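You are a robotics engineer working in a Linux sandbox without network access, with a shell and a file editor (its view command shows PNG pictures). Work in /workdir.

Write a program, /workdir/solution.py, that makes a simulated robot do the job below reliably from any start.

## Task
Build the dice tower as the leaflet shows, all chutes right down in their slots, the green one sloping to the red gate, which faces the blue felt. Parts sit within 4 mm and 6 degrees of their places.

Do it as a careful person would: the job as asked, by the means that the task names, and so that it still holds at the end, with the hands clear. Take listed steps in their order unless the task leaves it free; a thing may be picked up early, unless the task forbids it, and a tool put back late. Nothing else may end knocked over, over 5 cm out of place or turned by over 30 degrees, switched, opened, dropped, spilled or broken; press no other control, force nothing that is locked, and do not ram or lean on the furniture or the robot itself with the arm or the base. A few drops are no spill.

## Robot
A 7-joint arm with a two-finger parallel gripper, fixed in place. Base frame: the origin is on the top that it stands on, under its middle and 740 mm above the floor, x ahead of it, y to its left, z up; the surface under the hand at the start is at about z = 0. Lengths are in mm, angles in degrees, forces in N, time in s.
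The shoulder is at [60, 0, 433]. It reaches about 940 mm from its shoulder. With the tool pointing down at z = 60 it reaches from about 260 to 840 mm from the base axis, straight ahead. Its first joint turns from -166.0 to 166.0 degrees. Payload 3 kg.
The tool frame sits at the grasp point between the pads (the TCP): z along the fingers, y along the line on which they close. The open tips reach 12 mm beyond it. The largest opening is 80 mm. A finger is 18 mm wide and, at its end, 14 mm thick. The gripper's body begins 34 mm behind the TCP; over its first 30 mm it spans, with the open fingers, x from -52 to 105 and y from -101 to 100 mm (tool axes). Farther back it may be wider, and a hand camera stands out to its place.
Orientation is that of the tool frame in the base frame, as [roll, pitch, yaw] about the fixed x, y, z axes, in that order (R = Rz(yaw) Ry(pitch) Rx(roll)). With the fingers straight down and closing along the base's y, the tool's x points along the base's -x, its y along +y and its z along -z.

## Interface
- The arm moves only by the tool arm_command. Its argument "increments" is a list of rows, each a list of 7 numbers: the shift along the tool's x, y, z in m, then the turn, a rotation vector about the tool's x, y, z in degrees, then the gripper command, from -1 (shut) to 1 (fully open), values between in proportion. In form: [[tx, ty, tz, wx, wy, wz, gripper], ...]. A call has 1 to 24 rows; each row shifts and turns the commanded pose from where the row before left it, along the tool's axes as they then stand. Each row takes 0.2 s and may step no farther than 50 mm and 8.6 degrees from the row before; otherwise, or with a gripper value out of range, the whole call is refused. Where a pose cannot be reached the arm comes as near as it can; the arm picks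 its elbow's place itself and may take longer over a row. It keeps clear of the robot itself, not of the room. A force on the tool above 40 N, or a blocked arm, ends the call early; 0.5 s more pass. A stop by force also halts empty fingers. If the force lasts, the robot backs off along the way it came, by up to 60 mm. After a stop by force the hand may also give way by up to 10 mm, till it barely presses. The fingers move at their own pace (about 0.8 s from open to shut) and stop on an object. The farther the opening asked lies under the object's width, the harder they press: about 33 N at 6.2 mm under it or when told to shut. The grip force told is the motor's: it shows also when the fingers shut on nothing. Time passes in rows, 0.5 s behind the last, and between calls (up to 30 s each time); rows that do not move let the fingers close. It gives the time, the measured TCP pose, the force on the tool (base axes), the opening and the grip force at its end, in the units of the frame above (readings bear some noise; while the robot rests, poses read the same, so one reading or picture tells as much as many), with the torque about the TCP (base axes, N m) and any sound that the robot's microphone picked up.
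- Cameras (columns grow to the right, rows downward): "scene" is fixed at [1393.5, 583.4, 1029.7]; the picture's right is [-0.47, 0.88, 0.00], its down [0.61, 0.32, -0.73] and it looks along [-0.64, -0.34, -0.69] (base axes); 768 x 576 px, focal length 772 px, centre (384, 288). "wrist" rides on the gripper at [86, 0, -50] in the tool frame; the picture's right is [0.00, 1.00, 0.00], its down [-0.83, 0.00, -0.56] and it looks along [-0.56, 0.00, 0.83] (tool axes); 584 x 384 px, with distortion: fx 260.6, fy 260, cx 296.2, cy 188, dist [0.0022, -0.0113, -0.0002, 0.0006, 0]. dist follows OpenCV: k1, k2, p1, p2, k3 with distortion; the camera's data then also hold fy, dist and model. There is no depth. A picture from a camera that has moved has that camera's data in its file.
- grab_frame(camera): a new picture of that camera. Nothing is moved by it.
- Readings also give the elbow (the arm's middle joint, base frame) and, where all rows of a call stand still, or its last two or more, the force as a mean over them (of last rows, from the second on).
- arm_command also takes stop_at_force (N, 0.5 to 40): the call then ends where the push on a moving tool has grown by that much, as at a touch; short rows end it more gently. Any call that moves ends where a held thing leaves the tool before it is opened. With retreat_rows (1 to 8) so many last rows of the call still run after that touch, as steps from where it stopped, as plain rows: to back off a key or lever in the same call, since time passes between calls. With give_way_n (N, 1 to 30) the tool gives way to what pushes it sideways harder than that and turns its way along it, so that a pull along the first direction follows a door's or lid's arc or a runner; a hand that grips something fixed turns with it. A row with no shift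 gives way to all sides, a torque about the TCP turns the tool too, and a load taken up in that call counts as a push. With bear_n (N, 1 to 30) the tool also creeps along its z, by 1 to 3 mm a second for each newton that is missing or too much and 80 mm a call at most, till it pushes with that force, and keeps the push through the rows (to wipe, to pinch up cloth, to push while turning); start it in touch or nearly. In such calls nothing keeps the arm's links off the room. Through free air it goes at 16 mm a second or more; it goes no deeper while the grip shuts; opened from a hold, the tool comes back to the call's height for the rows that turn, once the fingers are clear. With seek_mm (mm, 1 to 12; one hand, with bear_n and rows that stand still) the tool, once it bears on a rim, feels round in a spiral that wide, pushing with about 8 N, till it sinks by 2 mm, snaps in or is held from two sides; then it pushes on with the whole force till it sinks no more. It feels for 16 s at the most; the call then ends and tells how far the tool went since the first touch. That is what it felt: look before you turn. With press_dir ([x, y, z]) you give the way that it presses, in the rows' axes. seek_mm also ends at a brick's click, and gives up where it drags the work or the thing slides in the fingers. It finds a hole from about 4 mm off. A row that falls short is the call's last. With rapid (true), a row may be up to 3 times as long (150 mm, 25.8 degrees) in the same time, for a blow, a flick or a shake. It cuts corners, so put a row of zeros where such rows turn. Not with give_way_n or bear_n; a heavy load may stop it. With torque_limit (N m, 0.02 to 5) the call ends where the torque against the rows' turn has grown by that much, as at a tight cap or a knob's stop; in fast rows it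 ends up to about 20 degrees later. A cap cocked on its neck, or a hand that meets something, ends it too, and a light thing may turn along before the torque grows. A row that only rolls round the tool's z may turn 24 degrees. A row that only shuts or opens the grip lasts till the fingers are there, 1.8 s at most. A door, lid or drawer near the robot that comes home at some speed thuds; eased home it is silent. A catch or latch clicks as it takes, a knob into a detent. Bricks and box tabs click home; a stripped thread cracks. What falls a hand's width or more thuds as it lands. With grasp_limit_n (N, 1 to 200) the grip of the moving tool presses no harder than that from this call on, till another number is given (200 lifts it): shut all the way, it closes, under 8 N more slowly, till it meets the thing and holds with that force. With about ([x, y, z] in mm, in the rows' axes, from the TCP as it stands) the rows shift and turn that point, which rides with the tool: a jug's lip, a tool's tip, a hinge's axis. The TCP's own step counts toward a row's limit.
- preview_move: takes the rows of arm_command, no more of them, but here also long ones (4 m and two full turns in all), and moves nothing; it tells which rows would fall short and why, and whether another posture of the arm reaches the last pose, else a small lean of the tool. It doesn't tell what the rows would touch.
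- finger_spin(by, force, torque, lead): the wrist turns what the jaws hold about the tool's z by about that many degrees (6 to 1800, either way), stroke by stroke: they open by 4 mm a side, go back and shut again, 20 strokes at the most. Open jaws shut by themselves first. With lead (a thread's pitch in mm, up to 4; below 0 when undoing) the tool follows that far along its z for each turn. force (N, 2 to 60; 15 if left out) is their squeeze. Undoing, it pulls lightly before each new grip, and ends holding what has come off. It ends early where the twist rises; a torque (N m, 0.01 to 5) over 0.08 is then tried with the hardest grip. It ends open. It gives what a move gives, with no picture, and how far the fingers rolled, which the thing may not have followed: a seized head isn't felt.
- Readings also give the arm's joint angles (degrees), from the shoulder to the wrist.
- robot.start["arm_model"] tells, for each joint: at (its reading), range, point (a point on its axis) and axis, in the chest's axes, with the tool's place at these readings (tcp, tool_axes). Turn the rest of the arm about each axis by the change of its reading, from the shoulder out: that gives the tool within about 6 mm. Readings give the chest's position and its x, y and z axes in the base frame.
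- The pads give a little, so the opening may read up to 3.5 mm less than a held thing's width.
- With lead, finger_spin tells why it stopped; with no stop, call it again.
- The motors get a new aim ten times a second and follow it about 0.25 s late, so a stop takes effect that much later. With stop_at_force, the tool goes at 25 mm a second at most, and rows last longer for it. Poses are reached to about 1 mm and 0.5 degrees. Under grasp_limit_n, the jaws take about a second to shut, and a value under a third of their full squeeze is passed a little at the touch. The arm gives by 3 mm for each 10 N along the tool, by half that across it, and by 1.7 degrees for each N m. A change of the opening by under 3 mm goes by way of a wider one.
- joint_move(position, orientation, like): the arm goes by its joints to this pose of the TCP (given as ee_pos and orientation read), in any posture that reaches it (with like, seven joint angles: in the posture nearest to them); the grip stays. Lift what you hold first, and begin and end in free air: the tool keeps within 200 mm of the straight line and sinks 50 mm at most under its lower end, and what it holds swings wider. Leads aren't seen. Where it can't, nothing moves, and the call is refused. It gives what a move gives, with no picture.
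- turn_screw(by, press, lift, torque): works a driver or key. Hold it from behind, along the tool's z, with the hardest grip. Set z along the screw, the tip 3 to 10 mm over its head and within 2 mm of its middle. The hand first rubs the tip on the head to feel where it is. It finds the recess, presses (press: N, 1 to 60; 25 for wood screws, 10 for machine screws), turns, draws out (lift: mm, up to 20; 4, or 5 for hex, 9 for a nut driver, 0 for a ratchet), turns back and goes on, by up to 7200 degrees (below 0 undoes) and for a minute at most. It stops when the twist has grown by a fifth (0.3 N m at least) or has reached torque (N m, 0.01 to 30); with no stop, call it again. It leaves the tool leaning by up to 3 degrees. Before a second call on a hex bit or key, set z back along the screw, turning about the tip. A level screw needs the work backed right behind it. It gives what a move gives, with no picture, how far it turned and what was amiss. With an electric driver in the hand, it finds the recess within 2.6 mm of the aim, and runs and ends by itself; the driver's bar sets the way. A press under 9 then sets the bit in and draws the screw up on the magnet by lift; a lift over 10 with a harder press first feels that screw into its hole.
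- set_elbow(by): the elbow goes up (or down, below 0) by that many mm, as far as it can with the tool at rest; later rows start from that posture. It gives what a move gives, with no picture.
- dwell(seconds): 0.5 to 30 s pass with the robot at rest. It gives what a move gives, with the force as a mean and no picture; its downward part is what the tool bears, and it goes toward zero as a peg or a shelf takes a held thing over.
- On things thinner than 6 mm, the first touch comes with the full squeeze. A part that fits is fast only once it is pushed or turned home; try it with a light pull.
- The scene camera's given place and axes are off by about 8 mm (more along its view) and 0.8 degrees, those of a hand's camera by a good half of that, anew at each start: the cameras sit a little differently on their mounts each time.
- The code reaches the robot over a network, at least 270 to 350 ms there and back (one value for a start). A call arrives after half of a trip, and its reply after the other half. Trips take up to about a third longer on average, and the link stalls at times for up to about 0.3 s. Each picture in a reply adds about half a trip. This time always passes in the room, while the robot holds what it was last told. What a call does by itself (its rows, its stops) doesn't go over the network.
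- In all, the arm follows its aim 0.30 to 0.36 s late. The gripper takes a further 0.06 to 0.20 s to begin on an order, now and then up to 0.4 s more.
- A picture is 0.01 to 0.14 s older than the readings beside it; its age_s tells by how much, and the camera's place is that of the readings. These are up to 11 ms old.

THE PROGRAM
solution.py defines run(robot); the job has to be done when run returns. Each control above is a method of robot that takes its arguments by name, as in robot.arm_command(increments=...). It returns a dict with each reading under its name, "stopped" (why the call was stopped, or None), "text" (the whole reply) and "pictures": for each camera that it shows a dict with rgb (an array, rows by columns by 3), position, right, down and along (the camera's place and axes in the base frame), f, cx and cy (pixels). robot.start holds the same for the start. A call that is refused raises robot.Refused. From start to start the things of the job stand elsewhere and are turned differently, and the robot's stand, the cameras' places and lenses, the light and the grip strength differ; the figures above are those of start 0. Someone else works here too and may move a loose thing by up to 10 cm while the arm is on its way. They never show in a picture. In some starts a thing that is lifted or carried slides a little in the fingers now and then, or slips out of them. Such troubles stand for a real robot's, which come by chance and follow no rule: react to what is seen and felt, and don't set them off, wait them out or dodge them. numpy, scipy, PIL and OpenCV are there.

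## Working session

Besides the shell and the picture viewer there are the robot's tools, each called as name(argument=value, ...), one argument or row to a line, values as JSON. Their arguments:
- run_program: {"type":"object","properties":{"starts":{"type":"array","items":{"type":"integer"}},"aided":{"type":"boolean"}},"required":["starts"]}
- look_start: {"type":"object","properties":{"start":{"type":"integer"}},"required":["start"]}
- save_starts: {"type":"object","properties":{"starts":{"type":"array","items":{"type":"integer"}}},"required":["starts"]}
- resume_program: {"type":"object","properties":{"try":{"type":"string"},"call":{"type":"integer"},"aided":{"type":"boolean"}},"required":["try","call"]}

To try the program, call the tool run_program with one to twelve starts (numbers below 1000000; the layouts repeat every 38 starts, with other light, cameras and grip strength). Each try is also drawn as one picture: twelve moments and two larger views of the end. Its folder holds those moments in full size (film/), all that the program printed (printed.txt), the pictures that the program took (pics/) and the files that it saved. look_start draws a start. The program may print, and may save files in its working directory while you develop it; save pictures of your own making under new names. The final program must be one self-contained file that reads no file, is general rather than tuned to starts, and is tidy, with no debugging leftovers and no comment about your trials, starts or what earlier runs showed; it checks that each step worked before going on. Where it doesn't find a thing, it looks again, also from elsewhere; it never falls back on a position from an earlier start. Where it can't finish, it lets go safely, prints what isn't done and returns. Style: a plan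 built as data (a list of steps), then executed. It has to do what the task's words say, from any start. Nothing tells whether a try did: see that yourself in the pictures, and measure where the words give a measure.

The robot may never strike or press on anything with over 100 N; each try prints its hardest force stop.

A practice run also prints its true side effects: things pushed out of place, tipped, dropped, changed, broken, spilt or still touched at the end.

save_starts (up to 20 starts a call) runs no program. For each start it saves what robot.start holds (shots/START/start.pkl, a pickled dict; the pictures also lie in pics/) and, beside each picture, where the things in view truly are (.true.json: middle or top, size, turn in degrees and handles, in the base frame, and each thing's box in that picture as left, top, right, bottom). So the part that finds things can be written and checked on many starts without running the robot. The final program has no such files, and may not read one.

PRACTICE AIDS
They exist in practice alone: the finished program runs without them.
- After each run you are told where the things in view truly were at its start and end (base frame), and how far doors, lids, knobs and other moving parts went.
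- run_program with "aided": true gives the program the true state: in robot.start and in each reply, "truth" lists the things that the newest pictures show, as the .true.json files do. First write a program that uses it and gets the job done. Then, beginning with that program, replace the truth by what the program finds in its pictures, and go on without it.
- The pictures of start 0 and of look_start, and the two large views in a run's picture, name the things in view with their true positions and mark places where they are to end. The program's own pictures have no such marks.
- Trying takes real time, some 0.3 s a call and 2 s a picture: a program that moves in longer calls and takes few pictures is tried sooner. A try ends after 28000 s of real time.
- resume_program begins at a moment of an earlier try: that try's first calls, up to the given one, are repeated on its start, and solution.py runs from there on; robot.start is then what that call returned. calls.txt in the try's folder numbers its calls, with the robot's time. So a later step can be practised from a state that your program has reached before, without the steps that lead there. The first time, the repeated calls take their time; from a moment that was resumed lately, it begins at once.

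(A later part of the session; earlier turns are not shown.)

View /workdir/runs/043_start337/film.png

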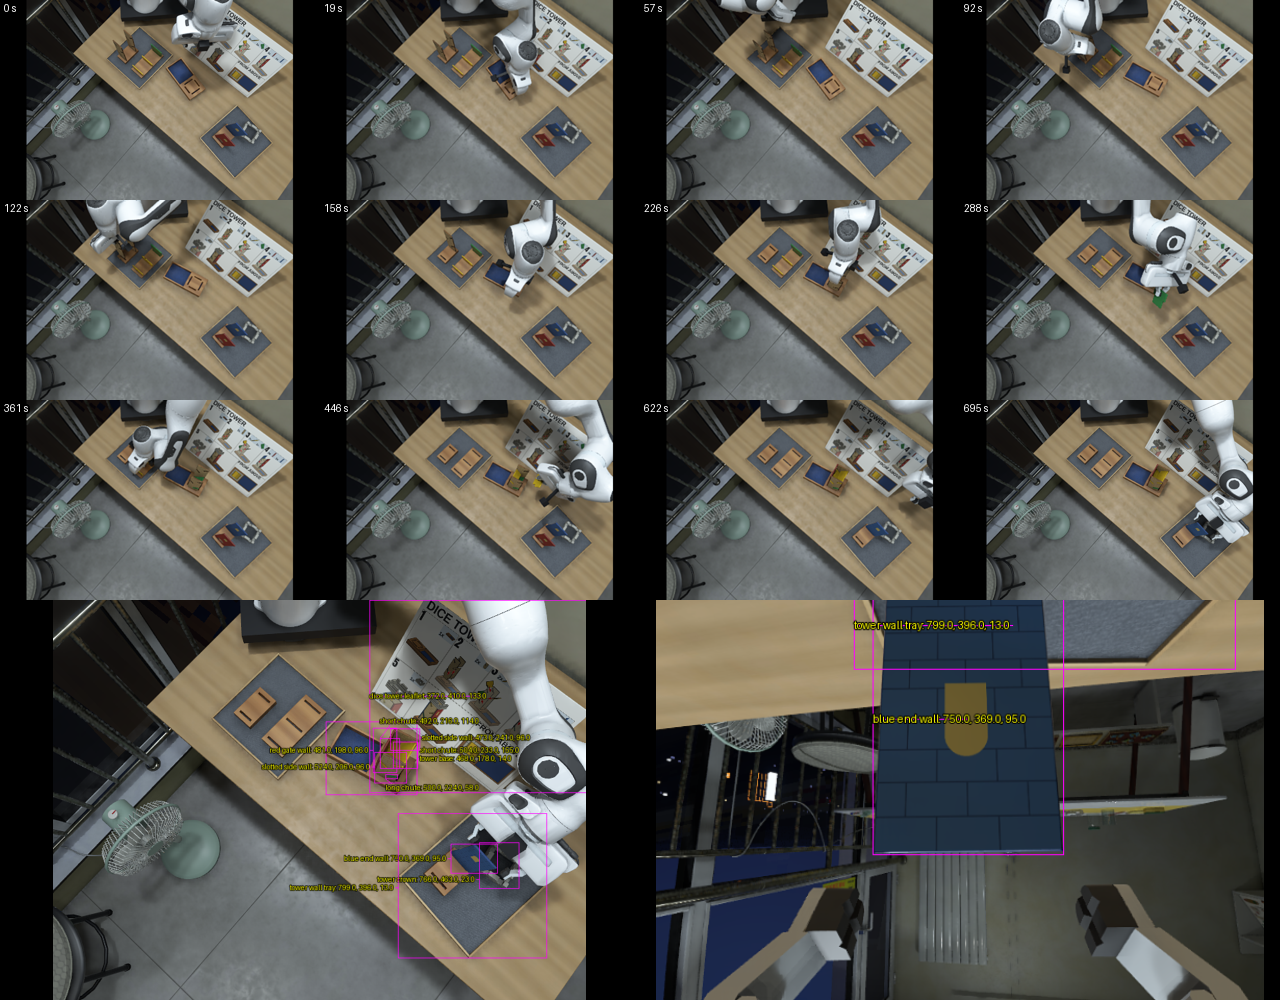

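```bash
cd /workdir; cat strip.py; ls runs/043_start337 runs/043_start337/pics | head -150 | tr '\n' ' '; tail -90 runs/043_start337/calls.txt | tr '\n' ';'
```

```text
"""strip.py out cols run:index ... : tiles of the raw wrist pictures"""
import sys,glob,cv2,numpy as np
ims=[]
for a in sys.argv[3:]:
    r,ii=a.split(':'); fs=sorted(glob.glob(f'/workdir/runs/{r}*/pics/*_wrist.png'))
    for i in ii.split(','):
        f=[x for x in fs if x.split('/')[-1].startswith(i[1:])][0] if i[0]=='n' else fs[int(i)]
        im=(255*(cv2.imread(f)/255.)**.7).astype(np.uint8)[::-1,::-1].copy(); cv2.putText(im,r[-3:]+' '+f.split('/')[-1][:3],(5,22),0,.7,(0,255,255),2); ims.append(im)
c=int(sys.argv[2]); ims+=[np.zeros_like(ims[0])]*(-len(ims)%c)
cv2.imwrite('/workdir/v/'+sys.argv[1]+'.jpg',np.vstack([np.hstack(ims[i:i+c]) for i in range(0,len(ims),c)]))
runs/043_start337: calls.txt film film.png pics printed.txt solution.py  runs/043_start337/pics: 000_scene.json 000_scene.png 000_wrist.json 000_wrist.png 005_scene.json 005_scene.png 008_wrist.json 008_wrist.png 012_wrist.json 012_wrist.png 016_wrist.json 016_wrist.png 020_wrist.json 020_wrist.png 023_wrist.json 023_wrist.png 027_wrist.json 027_wrist.png 031_wrist.json 031_wrist.png 036_wrist.json 036_wrist.png 055_wrist.json 055_wrist.png 064_wrist.json 064_wrist.png 068_wrist.json 068_wrist.png 077_wrist.json 077_wrist.png 082_wrist.json 082_wrist.png 086_wrist.json 086_wrist.png 093_wrist.json 093_wrist.png 099_wrist.json 099_wrist.png 114_wrist.json 114_wrist.png 118_wrist.json 118_wrist.png 124_wrist.json 124_wrist.png 131_wrist.json 131_wrist.png 134_wrist.json 134_wrist.png 144_wrist.json 144_wrist.png 149_wrist.json 149_wrist.png 158_wrist.json 158_wrist.png 163_wrist.json 163_wrist.png 168_wrist.json 168_wrist.png 175_wrist.json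 175_wrist.png 178_wrist.json 178_wrist.png 185_wrist.json 185_wrist.png 189_wrist.json 189_wrist.png 201_wrist.json 201_wrist.png 207_wrist.json 207_wrist.png 212_wrist.json 212_wrist.png 219_wrist.json 219_wrist.png 222_wrist.json 222_wrist.png 227_wrist.json 227_wrist.png 232_wrist.json 232_wrist.png 242_wrist.json 242_wrist.png 245_wrist.json 245_wrist.png 251_wrist.json 251_wrist.png 257_wrist.json 257_wrist.png 260_wrist.json 260_wrist.png 266_wrist.json 266_wrist.png 270_wrist.json 270_wrist.png 280_wrist.json 280_wrist.png 284_wrist.json 284_wrist.png 290_wrist.json 290_wrist.png 296_wrist.json 296_wrist.png 299_wrist.json 299_wrist.png 305_wrist.json 305_wrist.png 309_wrist.json 309_wrist.png 318_wrist.json 318_wrist.png 321_wrist.json 321_wrist.png 326_wrist.json 326_wrist.png 332_wrist.json 332_wrist.png 339_wrist.json 339_wrist.png 342_wrist.json 342_wrist.png 345_wrist.json 345_wrist.png 348_wrist.json 348_wrist.png 351_wrist.json 351_wrist.png 357_wrist.json 357_wrist.png 364_wrist.json 364_wrist.png 367_wrist.json 367_wrist.png 232 488.4 s joint_move;233 489.7 s dwell;234 490.0 s grab_frame;235 492.4 s joint_move;236 494.7 s joint_move;237 496.0 s dwell;238 498.6 s arm_command;239 498.9 s grab_frame;240 500.8 s arm_command;241 503.8 s arm_command;242 505.1 s arm_command;243 506.5 s arm_command;244 508.9 s arm_command;245 509.2 s grab_frame;246 511.7 s arm_command;247 513.9 s arm_command;248 514.2 s grab_frame;249 519.7 s joint_move;250 521.6 s joint_move;251 523.8 s joint_move;252 525.1 s dwell;253 525.4 s grab_frame;254 528.3 s arm_command;255 531.9 s arm_command;256 533.2 s dwell;257 533.5 s grab_frame;258 539.7 s arm_command;259 541.7 s arm_command;260 545.1 s arm_command;261 547.0 s arm_command;262 549.6 s arm_command;263 552.0 s arm_command;264 554.6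 s arm_command;265 554.9 s grab_frame;266 558.1 s joint_move;267 559.5 s dwell;268 559.8 s grab_frame;269 562.5 s joint_move;270 564.0 s joint_move;271 565.4 s dwell;272 567.5 s arm_command;273 567.9 s grab_frame;274 569.8 s arm_command;275 572.7 s arm_command;276 574.1 s arm_command;277 575.5 s arm_command;278 577.7 s arm_command;279 578.0 s grab_frame;280 581.0 s arm_command;281 582.3 s dwell;282 584.5 s arm_command;283 586.6 s joint_move;284 587.9 s dwell;285 588.2 s grab_frame;286 591.1 s joint_move;287 592.4 s dwell;288 592.7 s grab_frame;289 595.6 s joint_move;290 596.9 s dwell;291 597.2 s grab_frame;292 599.0 s joint_move;293 600.3 s dwell;294 600.6 s grab_frame;295 604.3 s joint_move;296 605.6 s dwell;297 605.9 s grab_frame;298 622.0 s joint_move;299 623.8 s joint_move;300 625.1 s dwell;301 627.4 s arm_command;302 627.8 s grab_frame;303 629.8 s arm_command;304 634.5 s arm_command;305 635.9 s arm_command;306 637.3 s arm_command;307 639.8 s arm_command;308 641.6 s arm_command;309 641.9 s grab_frame;310 644.4 s arm_command;311 646.6 s arm_command;312 646.9 s grab_frame;313 649.3 s dwell;314 655.8 s dwell;315 662.1 s dwell;316 668.3 s dwell;317 674.7 s dwell;318 681.0 s dwell;319 691.0 s arm_command;320 693.0 s arm_command;321 695.0 s arm_command;
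```

View /workdir/runs/043_start343/film.png

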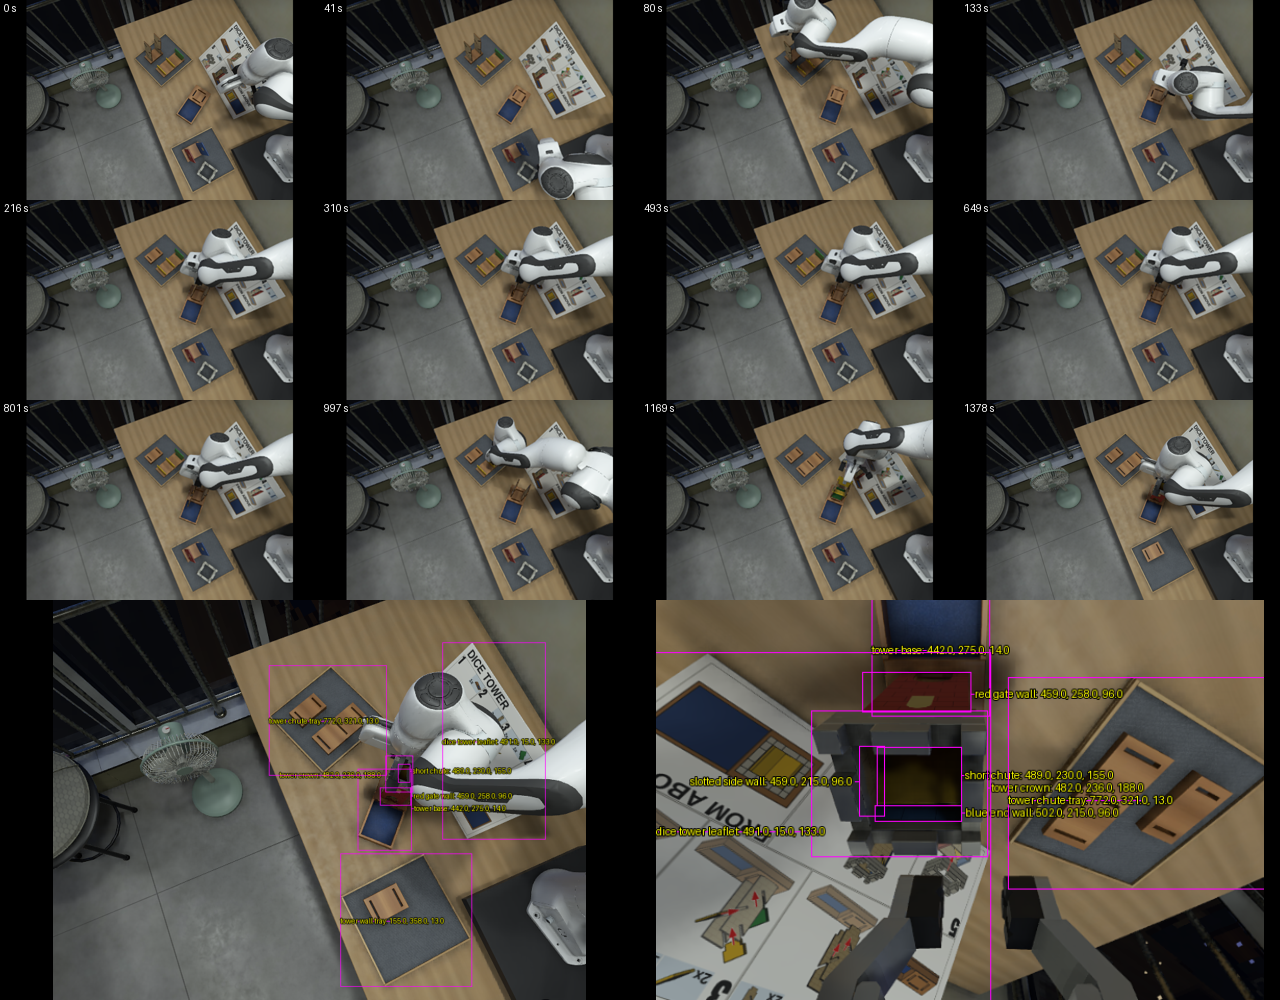

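```bash
cd /workdir; python3 dev.py
```

```text
(no output)
```

run_program(
  starts=[337,343],
  aided=true,
)

```text
start 337: the program ran to its end; ended at 920 s after 448 calls; force stops 0; side effects: none; picture: runs/044_start337/film.png
truly, at the start (base frame, mm): tower base middle [467.0, 178.0, 14.0], turned -149.0 degrees; long chute middle [315.0, 39.0, 42.0], turned 43.0 degrees; short chute middle [363.0, -12.0, 29.0], turned 43.0 degrees; short chute middle [410.0, -63.0, 29.0], turned 43.0 degrees; slotted side wall middle [330.0, -138.0, 95.0], turned 43.0 degrees; slotted side wall middle [282.0, -87.0, 95.0], turned -137.0 degrees; blue end wall middle [752.0, 368.0, 95.0], turned 36.0 degrees; red gate wall middle [792.0, 311.0, 95.0], turned 36.0 degrees; tower crown middle [766.0, 463.0, 23.0], turned -41.0 degrees; dice tower leaflet middle [372.0, 410.0, 133.0], turned 45.0 degrees; tower chute tray middle [326.0, -53.0, 13.0], turned 43.0 degrees
truly, at the end (base frame, mm): tower base middle [484.0, 168.0, 14.0], turned -124.0 degrees; long chute middle [516.0, 214.0, 58.0], turned -35.0 degrees; short chute middle [509.0, 204.0, 114.0], turned -35.0 degrees; short chute middle [521.0, 222.0, 155.0], turned 145.0 degrees; slotted side wall middle [540.0, 196.0, 96.0], turned -125.0 degrees; slotted side wall middle [489.0, 231.0, 96.0], turned -125.0 degrees; blue end wall middle [532.0, 239.0, 96.0], turned 145.0 degrees; red gate wall middle [497.0, 188.0, 96.0], turned -35.0 degrees; tower crown middle [515.0, 214.0, 188.0], turned 55.0 degrees; dice tower leaflet middle [372.0, 410.0, 133.0], turned 45.0 degrees; tower chute tray middle [327.0, -55.0, 13.0], turned 43.0 degrees; tower wall tray middle [799.0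, 396.0, 13.0], turned 35.0 degrees
Trying to stand the blue wall: the arm was stopped (the held thing left the tool; the commanded pose is now the measured one).
The dice tower is built.

start 343: the program ran to its end; ended at 620 s after 315 calls; force stops 0; side effects: none; picture: runs/044_start343/film.png
truly, at the start (base frame, mm): tower base middle [442.0, 276.0, 14.0], turned 122.0 degrees; long chute middle [744.0, 234.0, 42.0], turned -161.0 degrees; short chute middle [721.0, 301.0, 29.0], turned -161.0 degrees; short chute middle [698.0, 367.0, 29.0], turned -161.0 degrees; slotted side wall middle [802.0, 403.0, 95.0], turned -161.0 degrees; slotted side wall middle [825.0, 337.0, 95.0], turned 19.0 degrees; blue end wall middle [210.0, 357.0, 95.0], turned -176.0 degrees; red gate wall middle [206.0, 427.0, 95.0], turned -176.0 degrees; tower crown middle [88.0, 369.0, 23.0], turned 121.0 degrees; dice tower leaflet middle [491.0, 15.0, 133.0], turned -178.0 degrees
truly, at the end (base frame, mm): tower base middle [497.0, 293.0, 14.0], turned 128.0 degrees; short chute middle [538.0, 241.0, 155.0], turned -142.0 degrees; slotted side wall middle [507.0, 230.0, 96.0], turned 128.0 degrees; blue end wall middle [550.0, 225.0, 96.0], turned -142.0 degrees; red gate wall middle [512.0, 273.0, 96.0], turned -142.0 degrees; tower crown middle [531.0, 248.0, 188.0], turned 38.0 degrees; dice tower leaflet middle [491.0, 15.0, 133.0], turned -178.0 degrees; tower chute tray middle [772.0, 322.0, 13.0], turned -161.0 degrees
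Trying to set the base to hand: the base has moved.
The dice tower is built.
```

```bash
cd /workdir; cp final_v14.py solution.py; python3 strip.py a 3 043_start337:n326,n332,n345,n348,n351,n357,n364,n367; cat runs/043_start337/pics/345_wrist.json; ls runs/043_start343/pics | grep wrist.png | tr '\n' ' '; sed -n 85,380p runs/043_start343/calls.txt | awk '{printf "%s:%s:%s ",$1,$2,substr($4,1,1)}'; cat src/h_*.py
```

```text
{"position": [685.1, 282.6, 252.4], "right": [-0.8029, 0.5961, -0.0003], "down": [0.4884, 0.6582, 0.5728], "along": [0.3417, 0.4597, -0.8196], "f": 260.6, "cx": 296.2, "cy": 188.0, "fy": 260.0, "dist": [0.0022, -0.0113, -0.0002, 0.0006, 0], "model": "radial", "age_s": 0.035}000_wrist.png 008_wrist.png 012_wrist.png 016_wrist.png 020_wrist.png 024_wrist.png 028_wrist.png 032_wrist.png 035_wrist.png 041_wrist.png 050_wrist.png 055_wrist.png 061_wrist.png 067_wrist.png 071_wrist.png 076_wrist.png 081_wrist.png 092_wrist.png 095_wrist.png 101_wrist.png 109_wrist.png 112_wrist.png 117_wrist.png 122_wrist.png 279_wrist.png 284_wrist.png 316_wrist.png 319_wrist.png 322_wrist.png 325_wrist.png 329_wrist.png 335_wrist.png 342_wrist.png 345_wrist.png 349_wrist.png 351_wrist.png 364_wrist.png 369_wrist.png 375_wrist.png 379_wrist.png 382_wrist.png 386_wrist.png 394_wrist.png 397_wrist.png 402_wrist.png 407_wrist.png 410_wrist.png 414_wrist.png 418_wrist.png 430_wrist.png 434_wrist.png 439_wrist.png 445_wrist.png 448_wrist.png 453_wrist.png 457_wrist.png 467_wrist.png 471_wrist.png 476_wrist.png 482_wrist.png 485_wrist.png 488_wrist.png 492_wrist.png 503_wrist.png 507_wrist.png 512_wrist.png 518_wrist.png 521_wrist.png 525_wrist.png 530_wrist.png 539_wrist.png 543_wrist.png 548_wrist.png 554_wrist.png 557_wrist.png 562_wrist.png 567_wrist.png 575_wrist.png 579_wrist.png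 584_wrist.png 590_wrist.png 593_wrist.png 597_wrist.png 601_wrist.png 606_wrist.png 85:157.4:g 86:160.0:a 87:162.2:a 88:162.5:g 89:165.2:j 90:168.2:j 91:169.4:d 92:169.8:g 93:171.6:a 94:173.3:a 95:174.7:a 96:176.0:d 97:176.3:g 98:179.4:a 99:182.0:a 100:185.9:a 101:190.4:a 102:194.2:a 103:197.9:a 104:201.4:a 105:205.0:a 106:208.4:a 107:211.8:a 108:216.0:a 109:220.1:a 110:223.6:a 111:227.8:a 112:231.3:a 113:235.4:a 114:238.9:a 115:243.0:a 116:247.6:a 117:251.9:a 118:255.5:a 119:259.4:a 120:263.0:a 121:267.5:a 122:272.4:a 123:276.7:a 124:280.7:a 125:284.8:a 126:288.9:a 127:293.0:a 128:296.6:a 129:301.0:a 130:304.9:a 131:309.8:a 132:315.3:a 133:320.0:a 134:324.0:a 135:328.3:a 136:332.4:a 137:336.5:a 138:340.6:a 139:344.8:a 140:348.5:a 141:353.2:a 142:356.9:a 143:362.3:a 144:367.9:a 145:372.2:a 146:376.3:a 147:380.5:a 148:384.6:a 149:389.7:a 150:395.5:a 151:397.4:a 152:403.2:a 153:405.0:a 154:410.0:a 155:414.9:a 156:418.6:a 157:423.4:a 158:427.4:a 159:431.8:a 160:436.0:a 161:441.6:a 162:447.4:a 163:449.2:a 164:455.0:a 165:456.9:a 166:461.6:a 167:467.0:a 168:470.5:a 169:476.3:a 170:478.1:a 171:483.9:a 172:486.8:a 173:492.6:a 174:494.8:a 175:500.6:a 176:503.3:a 177:509.1:a 178:510.9:a 179:515.9:a 180:520.8:a 181:525.0:a 182:530.3:a 183:534.0:a 184:539.7:a 185:543.6:a 186:549.4:a 187:551.3:a 188:557.1:a 189:560.0:a 190:565.9:a 191:567.9:a 192:571.6:a 193:577.4:a 194:579.4:a 195:583.4:a 196:589.2:a 197:591.7:a 198:597.5:a 199:600.5:a 200:606.3:a 201:608.3:a 202:612.4:a 203:617.5:a 204:621.6:a 205:627.5:a 206:631.2:a 207:637.0:a 208:638.8:a 209:642.5:a 210:648.6:a 211:652.7:a 212:658.1:a 213:662.3:a 214:668.6:a 215:672.4:a 216:678.2:a 217:680.6:a 218:684.4:a 219:690.2:a 220:692.7:a 221:696.5:a 222:702.2:a 223:704.9:a 224:708.6:a 225:709.9:d 226:711.7:a 227:713.3:j 228:714.7:j 229:716.0:d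 230:716.3:g 231:718.2:a 232:721.8:a 233:723.0:d 234:723.3:g 235:726.3:a 236:728.9:a 237:732.9:a 238:737.9:a 239:741.6:a 240:745.4:a 241:749.1:a 242:752.9:a 243:756.7:a 244:760.6:a 245:765.0:a 246:769.1:a 247:772.8:a 248:776.9:a 249:780.7:a 250:784.7:a 251:788.4:a 252:792.6:a 253:798.4:a 254:800.9:a 255:802.9:a 256:805.3:a 257:807.2:a 258:809.8:a 259:813.0:a 260:814.3:d 261:816.9:a 262:820.5:j 263:821.8:d 264:822.1:g 265:825.3:j 266:826.6:d 267:826.9:g 268:830.7:j 269:832.0:d 270:832.4:g 271:834.9:j 272:836.2:d 273:836.5:g 274:838.4:j 275:841.4:j 276:842.7:d 277:843.0:g 278:851.2:j 279:853.0:j 280:854.3:d 281:856.7:a 282:857.0:g 283:859.0:a 284:863.8:a 285:865.2:a 286:866.6:a 287:869.1:a 288:870.9:a 289:871.2:g 290:873.7:a 291:875.9:a 292:876.2:g 293:880.9:j 294:884.5:j 295:885.8:d 296:886.1:g 297:890.1:a 298:890.4:g 299:893.7:a 300:896.3:a 301:900.1:a 302:904.5:a 303:910.3:a 304:912.5:a 305:914.4:a 306:916.8:a 307:918.5:j 308:920.8:j 309:922.1:d 310:922.4:g 311:925.3:j 312:926.9:j 313:928.2:d 314:930.4:a 315:930.7:g 316:932.7:a 317:935.7:a 318:937.0:a 319:938.4:a 320:940.6:a 321:940.9:g 322:943.4:a 323:945.6:a 324:945.9:g 325:947.3:j 326:948.6:d 327:948.9:g 328:950.7:a 329:954.3:a 330:955.6:d 331:956.0:g 332:962.3:a 333:964.5:a 334:967.9:a 335:969.8:a 336:972.4:a 337:975.0:a 338:977.6:a 339:977.9:g 340:980.8:j 341:982.1:d 342:982.4:g 343:985.0:j 344:986.6:j 345:987.9:d 346:990.1:a 347:990.4:g 348:992.3:a 349:995.3:a 350:997.4:a 351:997.7:g 352:1000.3:a 353:1002.5:a 354:1002.8:g 355:1004.7:j 356:1007.0:j 357:1008.2:d 358:1008.5:g 359:1011.6:a 360:1014.1:a 361:1015.4:d 362:1015.7:g 363:1022.1:a 364:1027.8:a 365:1033.6:a 366:1035.2:a 367:1037.2:a 368:1040.4:a 369:1042.4:a 370:1044.9:a 371:1047.9:a 372:1050.5:a 373:1050.8:g 374:1052.6:j 375:1054.5:j 376:1055.8:d 377:1056.1:g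 378:1058.9:j 379:1060.5:j 380:1061.8:d 
# ------------------------------------------------------------------------- grips and fittings

# A way to hold a part: the tool's pose in the part's frame, the pose that the tool comes from,
# the width between the pads, and how awkward it is.
Grip = namedtuple("Grip", "pose hover width cost")

# How a part goes into its place. Into a slot it always goes along its own -z.
#   seats:    the poses that it may end in
#   grips:    the usual ways to hold it, which suit the tower; none where it is set down as it happens to be held
#   approach: offsets from the seat that lead up to it
#   force:    the push that counts as a touch
#   in_tower: whether seats and offsets are given in the tower's frame, rather than the robot's
#   mouth:    the least height over the seat at which it can catch; 0 where it only has to be set down
#   play:     sideways offsets to try in turn where it catches: well outside the mouth, and at it
#   let_go:   how far short of the seat the fingers have to let go of it
#   guides:   parts of the tower that it has to pass through or over
Fitting = namedtuple("Fitting", "part seats grips approach force in_tower mouth play let_go guides",
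                     defaults=(False, 0.0, (), 0.0, ()))

SIDE_WALLS = ("first side wall", "second side wall")
END_WALLS = ("red wall", "blue wall")
HOVER = 45.0
FINGER_ROOM = 7.0       # how far the fingertips may stand out under a part that is laid down


def search_pattern(pitch, doubt, reach):
    """Offsets within an ellipse on a grid that is denser in the middle, the likeliest first."""
    offsets = np.r_[grid(span(12, 25), span(12, 25), 0), grid(span(1.5, 4), span(1.5, 4), 0)] * pitch
    offsets = offsets[np.linalg.norm(offsets[:, :2] / reach, axis=1) <= 1]
    return offsets[np.argsort(np.log1p((offsets[:, :2] / doubt) ** 2).sum(1), kind="stable")[1:]]


WALL_PLAY = (search_pattern(1.2, (2.4, 0.9), (14.5, 2.7)),) * 2
CHUTE_PLAY = search_pattern(1.0, (4, 0.7), (9, 1.3)), search_pattern(1.0, (0.5, 2), (1.3, 3.2))
CROWN_PLAY = (search_pattern(2.0, (9, 9), (5, 5)),) * 2


def fingertip(turn):
    """The lowest point of the shut fingers in the tool's frame, for a tool that is turned like this."""
    lean = turn[2, 0]
    return np.array([-9 * np.sign(lean) * (abs(lean) > 0.1), 0, 12])


def jaws_for(grip):
    return min(80, grip.width + 9) if grip.width > 20 else 34


def finger_points(opening, path):
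    """Points that fill the room which the fingers sweep along a straight path of the tool."""
    one = np.concatenate([grid(span(9, 5), opening / 2 + max(0, -z - 8) * 0.5 + np.linspace(0, 14, 4), z)
                          for z in (12, 8, 3, -2, -7, -13, -20, -28)])
    return np.concatenate([apply(between(*path, share), np.r_[one, one * [1, -1, 1]])
                           for share in (0, 0.3, 0.55, 0.75, 0.9, 1)])


def from_above(pose, width, cost):
    return Grip(pose, up(HOVER) @ pose, width, cost)


def edge_grips(part, depth, steepest):
    """Grips on a plate's top edge, upright or tilted in its plane, with the fingertips so far down as the palm allows.

    A tilt below 0 turns the wrist camera away from the plate's foot, so less of that is allowed.
    """
    shape, grips = SHAPES[part], []
    for tilt, turn in itertools.product(sorted(range(-min(steepest, 30), steepest + 1, 10), key=abs), (0, 180)):
        pose = rz(turn) @ ry(tilt) @ DOWN
        sunk = min(depth + apply(pose, fingertip(pose))[2], (28 - shape.half[0] * abs(pose[2, 0])) / abs(pose[2, 2]))
        grips.append(from_above(up(shape.middle[2] * 2 - sunk) @ pose, 5, abs(tilt) / 100 + 0.1 * (tilt < -20)))
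    return grips


def pinches(shape):
    """Where the fingers can hold a part: frames whose y is the closing line, each with the width along that."""
    if shape is CROWN:
        one_side = [(shift(x, 33.2, 17), 11) for x in (0, -15, 15)] + [(shift(0, 33, 15) @ rx(90), 30)]
        return [(rz(side) @ pinch, width) for side in (0, 90, 180, 270) for pinch, width in one_side]
    width, height = 2 * shape.half[0], 2 * shape.middle[2]
    heights = (57, 101, 146) if height > 100 else (height - 20, height - 8)
    found = [(up(z) @ rz(90), width + 0.9) for z in heights]
    found += [(shift(x, 0, z), 5) for x in (0, 15 - width / 2, width / 2 - 15) for z in (10, *heights[-2:])]
    return found + [(shift(x, 0, height / 2) @ rx(90), height + 0.9) for x in (0, -16, 16) if height < 100]


def any_grips(shape, pose):
    """All grips from above on a part that lies at a pose: deep ones, and such with the very tips, for a flat plate."""
    grips, body = [], [(shift(*shape.middle), shape.half)]
    for (pinch, width), turn in itertools.product(pinches(shape), (0, 180)):
        for roll in np.arange(0, 360, 7.5 if width > 20 else 15):
            tool = pinch @ rz(turn) @ ry(roll)
            lean = pose @ tool
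            if lean[2, 2] > -0.45 or abs(lean[2, 1]) > 0.75:
                continue
            cost = np.linalg.norm(pinch[:3, 3] - shape.middle) / 400
            pads = [(4 * Z, cost), (fingertip(lean) + 3 * unit(lean[2, :3] * [1, 0, 1]), cost + 0.1)]
            for pad, cost in pads[:1 + (width > 20)]:
                at = tool @ shift(*-pad)
                grip = Grip(at, at @ up(-HOVER), width, cost)
                if (box_clearance(place_balls((at[None, :3, :3], at[None, :3, 3]), BALLS.tool), body)[0] > 3
                        and not shape.contains(finger_points(jaws_for(grip), (grip.hover, at))).any()):
                    grips.append(grip)
    return sorted(grips, key=lambda grip: grip.cost)


def wall_fitting(part, side, let_go=0.0):
    """A wall on the side of the tower that faces so many degrees from the felt; end walls come in from the side."""
    out, is_end = rz(side)[:3, 0], part in END_WALLS
    seats = [shift(*out * WALL_OFFSET) @ rz(turn) for turn in ((90, -90) if is_end else (0,))]
    grips = edge_grips(part, 7 + let_go if let_go else 36, 30 if is_end else 40)
    approach = [out * 25 * is_end + Z * (TAB + 38), Z * (TAB + 34), Z * (TAB + 5)]
    return Fitting(part, seats, grips, approach, 7, True, TAB + 0.3, WALL_PLAY, let_go)


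def chute_fitting(part, slot, nose):
    depth = (28 - SLOTS[slot][2] * SLOTS[slot][0]) * np.sqrt(2) + SLOT_WIDTH / 2
    seats = [up(1.3) @ slot_frame(slot) @ rz(turn) @ up(-nose) for turn in (0, 180)]
    grips = edge_grips(part, 25, 20 if slot == "top" else 0)
    approach = [seats[0][:3, 2] * (nose + depth + out) for out in (50, 22, 6)]
    return Fitting(part, seats, grips, approach, 4, True, depth - 10, CHUTE_PLAY, guides=SIDE_WALLS)


def crown_fitting():
    seats = [up(WALL_HEIGHT - SKIRT) @ rz(turn) for turn in (0, 90, 180, 270)]
    grips = [from_above(up(height) @ rz(side) @ shift(0, 33.2) @ rz(turn) @ ry(tilt) @ DOWN, 11,
                        abs(tilt) / 150 + (height > 20) / 10)
             for height, tilts in ((19.5, (0, 15, -15, 30, -30)), (25.5, (15, -15, 30, -30, 42, -42)))
             for tilt in tilts for side in (0, 90, 180, 270) for turn in (0, 180)]
    approach = [Z * (SKIRT + height) for height in (35, 20, 6)]
    return Fitting("crown", seats, grips, approach, 5, True, SKIRT - 1, CROWN_PLAY, guides=SIDE_WALLS + END_WALLS)


FITTINGS = {fitting.part: fitting for fitting in (
    wall_fitting("first side wall", 90), wall_fitting("second side wall", -90),
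    chute_fitting("green chute", "low", 34), chute_fitting("first yellow chute", "middle", 14),
    chute_fitting("second yellow chute", "top", 14),
    wall_fitting("red wall", 0), wall_fitting("blue wall", 180, let_go=13), crown_fitting())}
```

View /workdir/v/a.jpg

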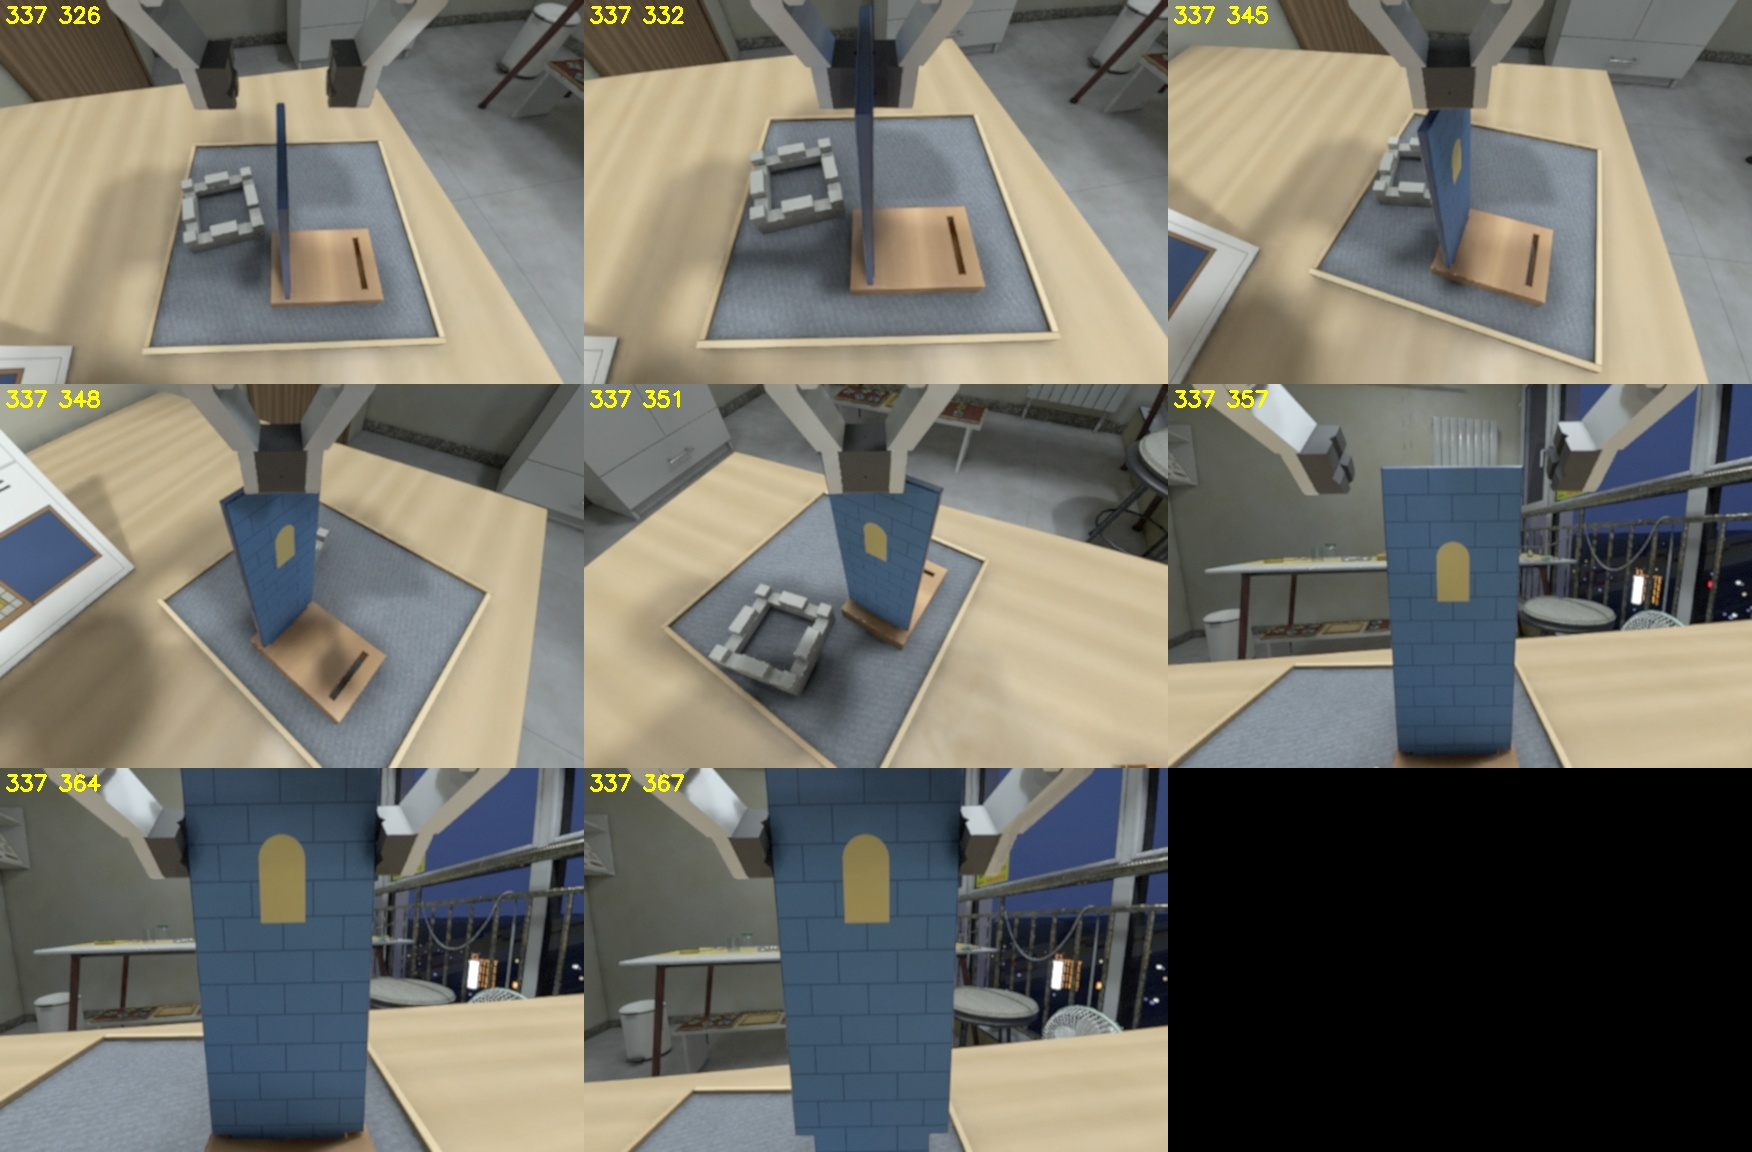

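```bash
cd /workdir; cat rawpic.py; sed -n 1,80p sim.py; cat src/d_kit.py
```

```text
from show import *
import json
def raw(run,n,white=None,opening=0):
    d=rundir(run); f=glob.glob(f'{d}/pics/{n:03d}_*.png')[0]; data=json.load(open(f[:-3]+'json')); data['rgb']=cv2.imread(f)[:,:,::-1]
    p=Picture(data,np.eye(4),np.zeros(7),opening,True,white); p.n=n; return p
"""offline: the whole plan with a fake robot and perfect vision; reports the motion"""
import k
from ease import *
class Fake:
    class Refused(Exception): pass
    def __init__(s,n):
        s.start=pickle.load(open(f'shots/{n}/start.pkl','rb')); s.q=np.array(s.start['joint angles']); s.w=80; s.log=[]; s.B=None; s.n=n
        a=L[n]['a']; F=rz(a); lf=apply(inv(F),L[n]['leaflet'][:3,3]); ch=apply(inv(F),L[n]['chute tray'][:3,3])
        s.walls=[(F@shift(0,lf[1]+280+2000),np.full(3,2000.)),(F@shift(ch[0]-470-2000),np.full(3,2000.))]; s.wall=999; s.F=F; s.front=lf[1]-520; s.over=-999; s.jr=999; s.ys=[]
    def reply(s):
        p=tool_pose(s.q); s.chk(s.q[None])
        return {'ee_pos':p[:3,3],'orientation':Rotation.from_matrix(p[:3,:3]).as_euler('xyz',degrees=True),'joint angles':s.q,'grip_width':s.w,'stopped':None}
    def chk(s,q):
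        links=chain(q); tool=links.tool
        for l,b in zip(links,BALLS): s.wall=min(s.wall,box_clearance(place_balls(l,b),s.walls).min())
        if any(t.held for t in s.B.things.values()): s.over=max(s.over,(s.front-apply(inv(s.F),tool[1])[:,1]).max())
        s.jr=min(s.jr,joint_room(q).min())
    def arm_command(s,increments,**kw):
        p=tool_pose(s.q)
        for r in increments:
            p=p@twist(np.r_[np.array(r[:3])*1000,r[3:6]]); s.q=track([s.q],p,20)[0][0]; s.w=max((r[6]+1)*40,s.thick); s.chk(s.q[None])
        return s.reply()
    def joint_move(s,position,orientation,like):
        q=s.q+(np.array(like)-s.q)*np.linspace(0,1,30)[:,None]; s.chk(q); at=chain(q).tool[1]
        if s.B.in_hand(): s.ys+=list(zip(apply(inv(s.F),at)[1:,1]-s.front,np.linalg.norm(np.diff(at,axis=0),axis=1)))
        s.log.append((any(t.held for t in s.B.things.values()),np.linalg.norm(np.diff(at,axis=0),axis=1).sum(),at[:,2].max(),np.abs(q[-1]-q[0]).max(),q[-1])); s.q=np.array(like); return s.reply()
    def dwell(s,seconds): return s.reply()
class P: pass
class Sim(Builder):
    def picture(s,*a):
        p=P(); p.tool=s.hand.pose; p.white=0; return p
    def measure(s,*a,**kw): return True
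    def locate(s,name): s.overview(apply(s.things[name].pose,s.things[name].shape.middle)); return []
    def spot_crown(s,*a): return True
    def check_hold(s,*a): pass
    def press_home(s,*a): s.leave()
    def check_crown(s,*a): s.leave()
    def feel_in(s,part,f,place,error): s.hand.move(place@up(f.let_go)@inv(part.pose))
k.fit=lambda *a,**kw: Fit(.9,1,0,0)
k.best_fit=lambda pics,thing,poses,*a,**kw: (poses[0],.9)
k.calibrate=lambda *a: [1]
notes=[]
k.trace=lambda *a: notes.append(a) if a[0] in('reach','slide base') else None
for n in map(int,sys.argv[1:] if __name__=='__main__' else []):
    R_=Fake(n); B=setup(n,Sim,R_); R_.B=B; R_.thick=5; t0=time.time(); notes.clear()
    rng=np.random.default_rng(n)
    B.hand.hop(np.r_[heading(B.tower[:3,3]-SHOULDER),RAISED]); B.margin=25.; out=''
    for st in PLAN[1:]:
        R_.thick=11 if 'crown' in st.title else 5; R_.log.clear()
        try: st.action(B,*st.arguments)
        except Trouble as e: out+=f' !!{st.title}: {e}'; break
        c=[l for l in R_.log if l[0]]
        if c: out+=' |%d %4.0f z%3.0f j%3.0f'%(len(c),sum(l[1] for l in c),max(l[2] for l in c),sum(l[3] for l in c))
        elif R_.log: out+=' |(%d)'%len(R_.log)
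    print('%2d'%n,'wall %3.0f over %4.0f jr %2.0f near %4.0f %4.0f'%(R_.wall,R_.over,R_.jr,sum(l for y,l in R_.ys if y<110),sum(l for y,l in R_.ys if y<160)),out,'%.0fs'%(time.time()-t0),[(a[1][[0,1,5]].round().tolist() if a[0]!='reach' else round(float(a[1]),2)) for a in notes],flush=True)
# ---------------------------------------------------------------------------------- the kit


def encloses(rings, points):
    """Which points (n, 2) lie within the first of some polygons and in none of the others."""
    a, b = np.concatenate(rings), np.concatenate([np.roll(ring, -1, 0) for ring in rings])
    u, v = points[:, :1], points[:, 1:]
    slope = (b[:, 0] - a[:, 0]) / np.where(a[:, 1] == b[:, 1], 1, b[:, 1] - a[:, 1])
    return (((a[:, 1] > v) != (b[:, 1] > v)) & (u < a[:, 0] + (v - a[:, 1]) * slope)).sum(1) % 2 == 1


class Shape:
    """A solid made of prisms: its faces, which hide things, and points along its edges."""

    def __init__(self, *prisms, step=3.0):
        self.prisms, self.faces, self.depths, samples = prisms, [], [], []
        for rings, pose, low, high, drawn in prisms:
            rings = [np.array(ring, float) for ring in rings]
            axis = pose[:3, 2]

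            def lift(ring, height):
                return apply(pose, np.c_[ring, np.full(len(ring), height)])

            self.faces += [([lift(r, low) for r in rings], -axis), ([lift(r, high) for r in rings], axis)]
            for index, ring in enumerate(rings):
                along = np.roll(ring, -1, 0) - ring
                area = (ring[:, 0] * along[:, 1] - ring[:, 1] * along[:, 0]).sum()
                sense = np.sign(area) * (1 if index == 0 else -1)
                out = unit(np.c_[along[:, 1], -along[:, 0], np.zeros(len(ring))]) @ pose[:3, :3].T * sense
                bottom, top = lift(ring, low), lift(ring, high)
                for i in range(len(ring)):
                    j = (i + 1) % len(ring)
                    self.faces.append(([np.array([bottom[i], bottom[j], top[j], top[i]])], out[i]))
                    convex = np.cross(out[i], out[j]) @ axis * sense * np.linalg.det(pose[:3, :3]) > 0.5
                    for kind, a, b, other in (("low", bottom[i], bottom[j], -axis), ("high", top[i], top[j], axis),
                                              ("rib" if convex else "fold", bottom[j], top[j], out[j])):
                        length = np.linalg.norm(b - a)
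                        if kind in drawn and length > 3:
                            count = max(2, round((length - 1.5) / step))
                            samples += [(a + unit(b - a) * (0.75 + (k + 0.5) * (length - 1.5) / count), unit(b - a),
                                         out[i], other) for k in range(count)]
            self.depths = np.r_[self.depths, np.full(len(samples) - len(self.depths), np.clip((high - low) * 0.65, 5, 17))]
        self.points, self.tangents, self.first_normal, self.second_normal = \
            np.array(samples, float).reshape(-1, 4, 3).transpose(1, 0, 2)
        corners = np.concatenate([rings[0] for rings, _ in self.faces])
        self.middle, self.half = (corners.max(0) + corners.min(0)) / 2, np.ptp(corners, axis=0) / 2

    def hides(self, eye, points):
        """Which points the solid hides from an eye, all in the solid's frame."""
        rays = points - eye
        reach = np.linalg.norm(rays, axis=1)
        along = np.clip(((self.middle - eye) * rays).sum(1) / reach ** 2, 0, 1)
        near = np.flatnonzero(np.linalg.norm(eye + rays * along[:, None] - self.middle, axis=1)
                              < np.linalg.norm(self.half))
        hidden = np.zeros(len(points), bool)
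        for rings, normal in self.faces if len(near) else ():
            height = (eye - rings[0][0]) @ normal
            if height <= 0:
                continue
            depth = (rings[0][0] - points[near]) @ normal
            behind = near[depth > 0.05]
            if not len(behind):
                continue
            hits = eye + rays[behind] * (height / (height + depth[depth > 0.05]))[:, None]
            plane = np.delete(np.arange(3), np.abs(normal).argmax())
            hidden[behind] |= encloses([ring[:, plane] for ring in rings], hits[:, plane])
        return hidden

    def contains(self, points):
        inside = np.zeros(len(points), bool)
        near = np.flatnonzero((np.abs(points - self.middle) <= self.half).all(1))
        for rings, pose, low, high, _ in self.prisms if len(near) else ():
            local = apply(inv(pose), points[near])
            inside[near] |= (local[:, 2] >= low) & (local[:, 2] <= high) & encloses(rings, local[:, :2])
        return inside


def oblong(x0, x1, y0, y1):
    return [(x0, y0), (x1, y0), (x1, y1), (x0, y1)]


def slab(outline, low, high, *holes, drawn=("high",)):
    return [outline, *holes], np.eye(4), low, high, drawn


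def inset(ring, depth):
    ring = np.array(ring, float)
    after = unit(np.roll(ring, -1, 0) - ring)
    before = np.roll(after, 1, 0)
    sense = np.sign((ring[:, 0] * np.roll(ring[:, 1], -1) - ring[:, 1] * np.roll(ring[:, 0], -1)).sum())
    return ring + depth * sense * (before + after)[:, ::-1] * [-1, 1] / (1 + (before * after).sum(1))[:, None]


def plate(outline, *holes):
    """An upright plate, x along its width and z up from its foot; rounded edges make it look a little smaller."""
    return [inset(outline, 0.45), *holes], rx(90), -2.35, 2.35, ("low", "high", "rib")


def tee(width, foot_width, foot, height):
    w, f = width / 2, foot_width / 2
    return [(-w, height), (-w, foot), (-f, foot), (-f, 0), (f, 0), (f, foot), (w, foot), (w, height)]


WALL_HEIGHT, TAB, SKIRT = 174.0, 20.0, 10.0
WALL_OFFSET = 30.8                         # from the tower's axis to the middle of each wall
TOWER = shift(-55, 0, 8)                   # foot of the tower in the base's frame; x points to the felt
FELT = oblong(-10.2, 99.1, -44.1, 44.1)
TRAY_FLOOR = 8.4                           # height of the felt, in the base and in the trays
SLOT_WIDTH = 5.7
# The sloping slots of a side wall: x and z of the blind end, and the side that they open to.
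SLOTS = {"low": (-0.6, 50.0, -1), "middle": (6.1, 101.9, 1), "top": (-6.1, 143.0, -1)}


def slot_frame(name):
    """The blind end of a slot in its wall's frame: z up the slot, x across the wall's thickness."""
    x, z, side = SLOTS[name]
    return shift(x, 0, z) @ ry(45 * side) @ rz(90)


def slot_outline(name):
    """Corners of a slot from its lower lip to the top of its lead-in."""
    x, z, side = SLOTS[name]
    half, run = SLOT_WIDTH / 2 * np.sqrt(0.5), 28 - side * x
    return [(28 * side, z + run - 2 * half), (x + side * half, z - half), (x - side * half, z + half),
            (22 * side, z + run - 6 + 2 * half), (28 * side, z + run + 2 * half + 2)]


def side_wall_outline():
    corners = tee(56, 40, TAB, WALL_HEIGHT)
    return (corners[:1] + slot_outline("top")[::-1] + slot_outline("low")[::-1] + corners[1:7]
            + slot_outline("middle") + corners[7:])


def base_shape():
    cx, w = TOWER[0, 3], 3.15
    slots = [oblong(cx - 20.5, cx + 20.5, s * WALL_OFFSET - w, s * WALL_OFFSET + w) for s in (-1, 1)]
    slots += [oblong(cx + s * WALL_OFFSET - w, cx + s * WALL_OFFSET + w, -25.5, 25.5) for s in (-1, 1)]
    return Shape(slab(oblong(-104.7, 104.7, -49.7, 49.7), 0, 27.5, FELT, *slots), slab(FELT, 0, TRAY_FLOOR, drawn=()), step=4)


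def crown_shape():
    spans = ((-38.7, -27.6), (-12.8, 12.8), (27.6, 38.7))
    outline = oblong(-38.7, 38.7, -38.7, 38.7)
    merlons = [slab(oblong(*sx, *sy), 20, 29.8, drawn=("high", "rib"))
               for sx, sy in itertools.product(spans, spans) if not sx == sy == spans[1]]
    return Shape(slab(outline, SKIRT, 19.8, oblong(-27.6, 27.6, -27.6, 27.6), drawn=("low", "rib")),
                 slab(outline, 0, SKIRT, oblong(-34, 34, -34, 34), drawn=("low", "rib")), *merlons, step=4)


GATE = [(-17, 20.5), (17, 20.5)] + [(17 * np.cos(a), 46 + 17 * np.sin(a)) for a in np.linspace(0, np.pi, 9)]
SIDE_WALL = Shape(plate(side_wall_outline()))
RED_WALL = Shape(plate(tee(66, 50, TAB, WALL_HEIGHT), GATE))
BLUE_WALL = Shape(plate(tee(66, 50, TAB, WALL_HEIGHT)))
LONG_CHUTE = Shape(plate(tee(74, 55, 34, 68)), step=2)
SHORT_CHUTE = Shape(plate(tee(74, 55, 14, 41)), step=2)
BASE = base_shape()
CROWN = crown_shape()
TRAY = (slab(oblong(-125, 125, -130, 130), 0, 13.3, oblong(-120, 120, -125, 125)),
        slab(oblong(-120, 120, -125, 125), 0, TRAY_FLOOR, drawn=()))
CHUTE_TRAY = Shape(*TRAY, slab(oblong(17.5, 92.5, -80, 90), 8, 20), slab(oblong(-85, -25, -80, 20), 8, 26), step=8)
WALL_TRAY = Shape(*TRAY, slab(oblong(-90, -20, -80, 20), 8, 26), step=8)
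BOARD = shift(0, -97.2, 0) @ rx(-29.7)      # the leaflet's sheet in the leaflet's frame
LEAFLET = Shape(([oblong(-210.5, 210.5, 0, 307)], BOARD @ rx(90), -3, 0, ("high",)), step=12)
```

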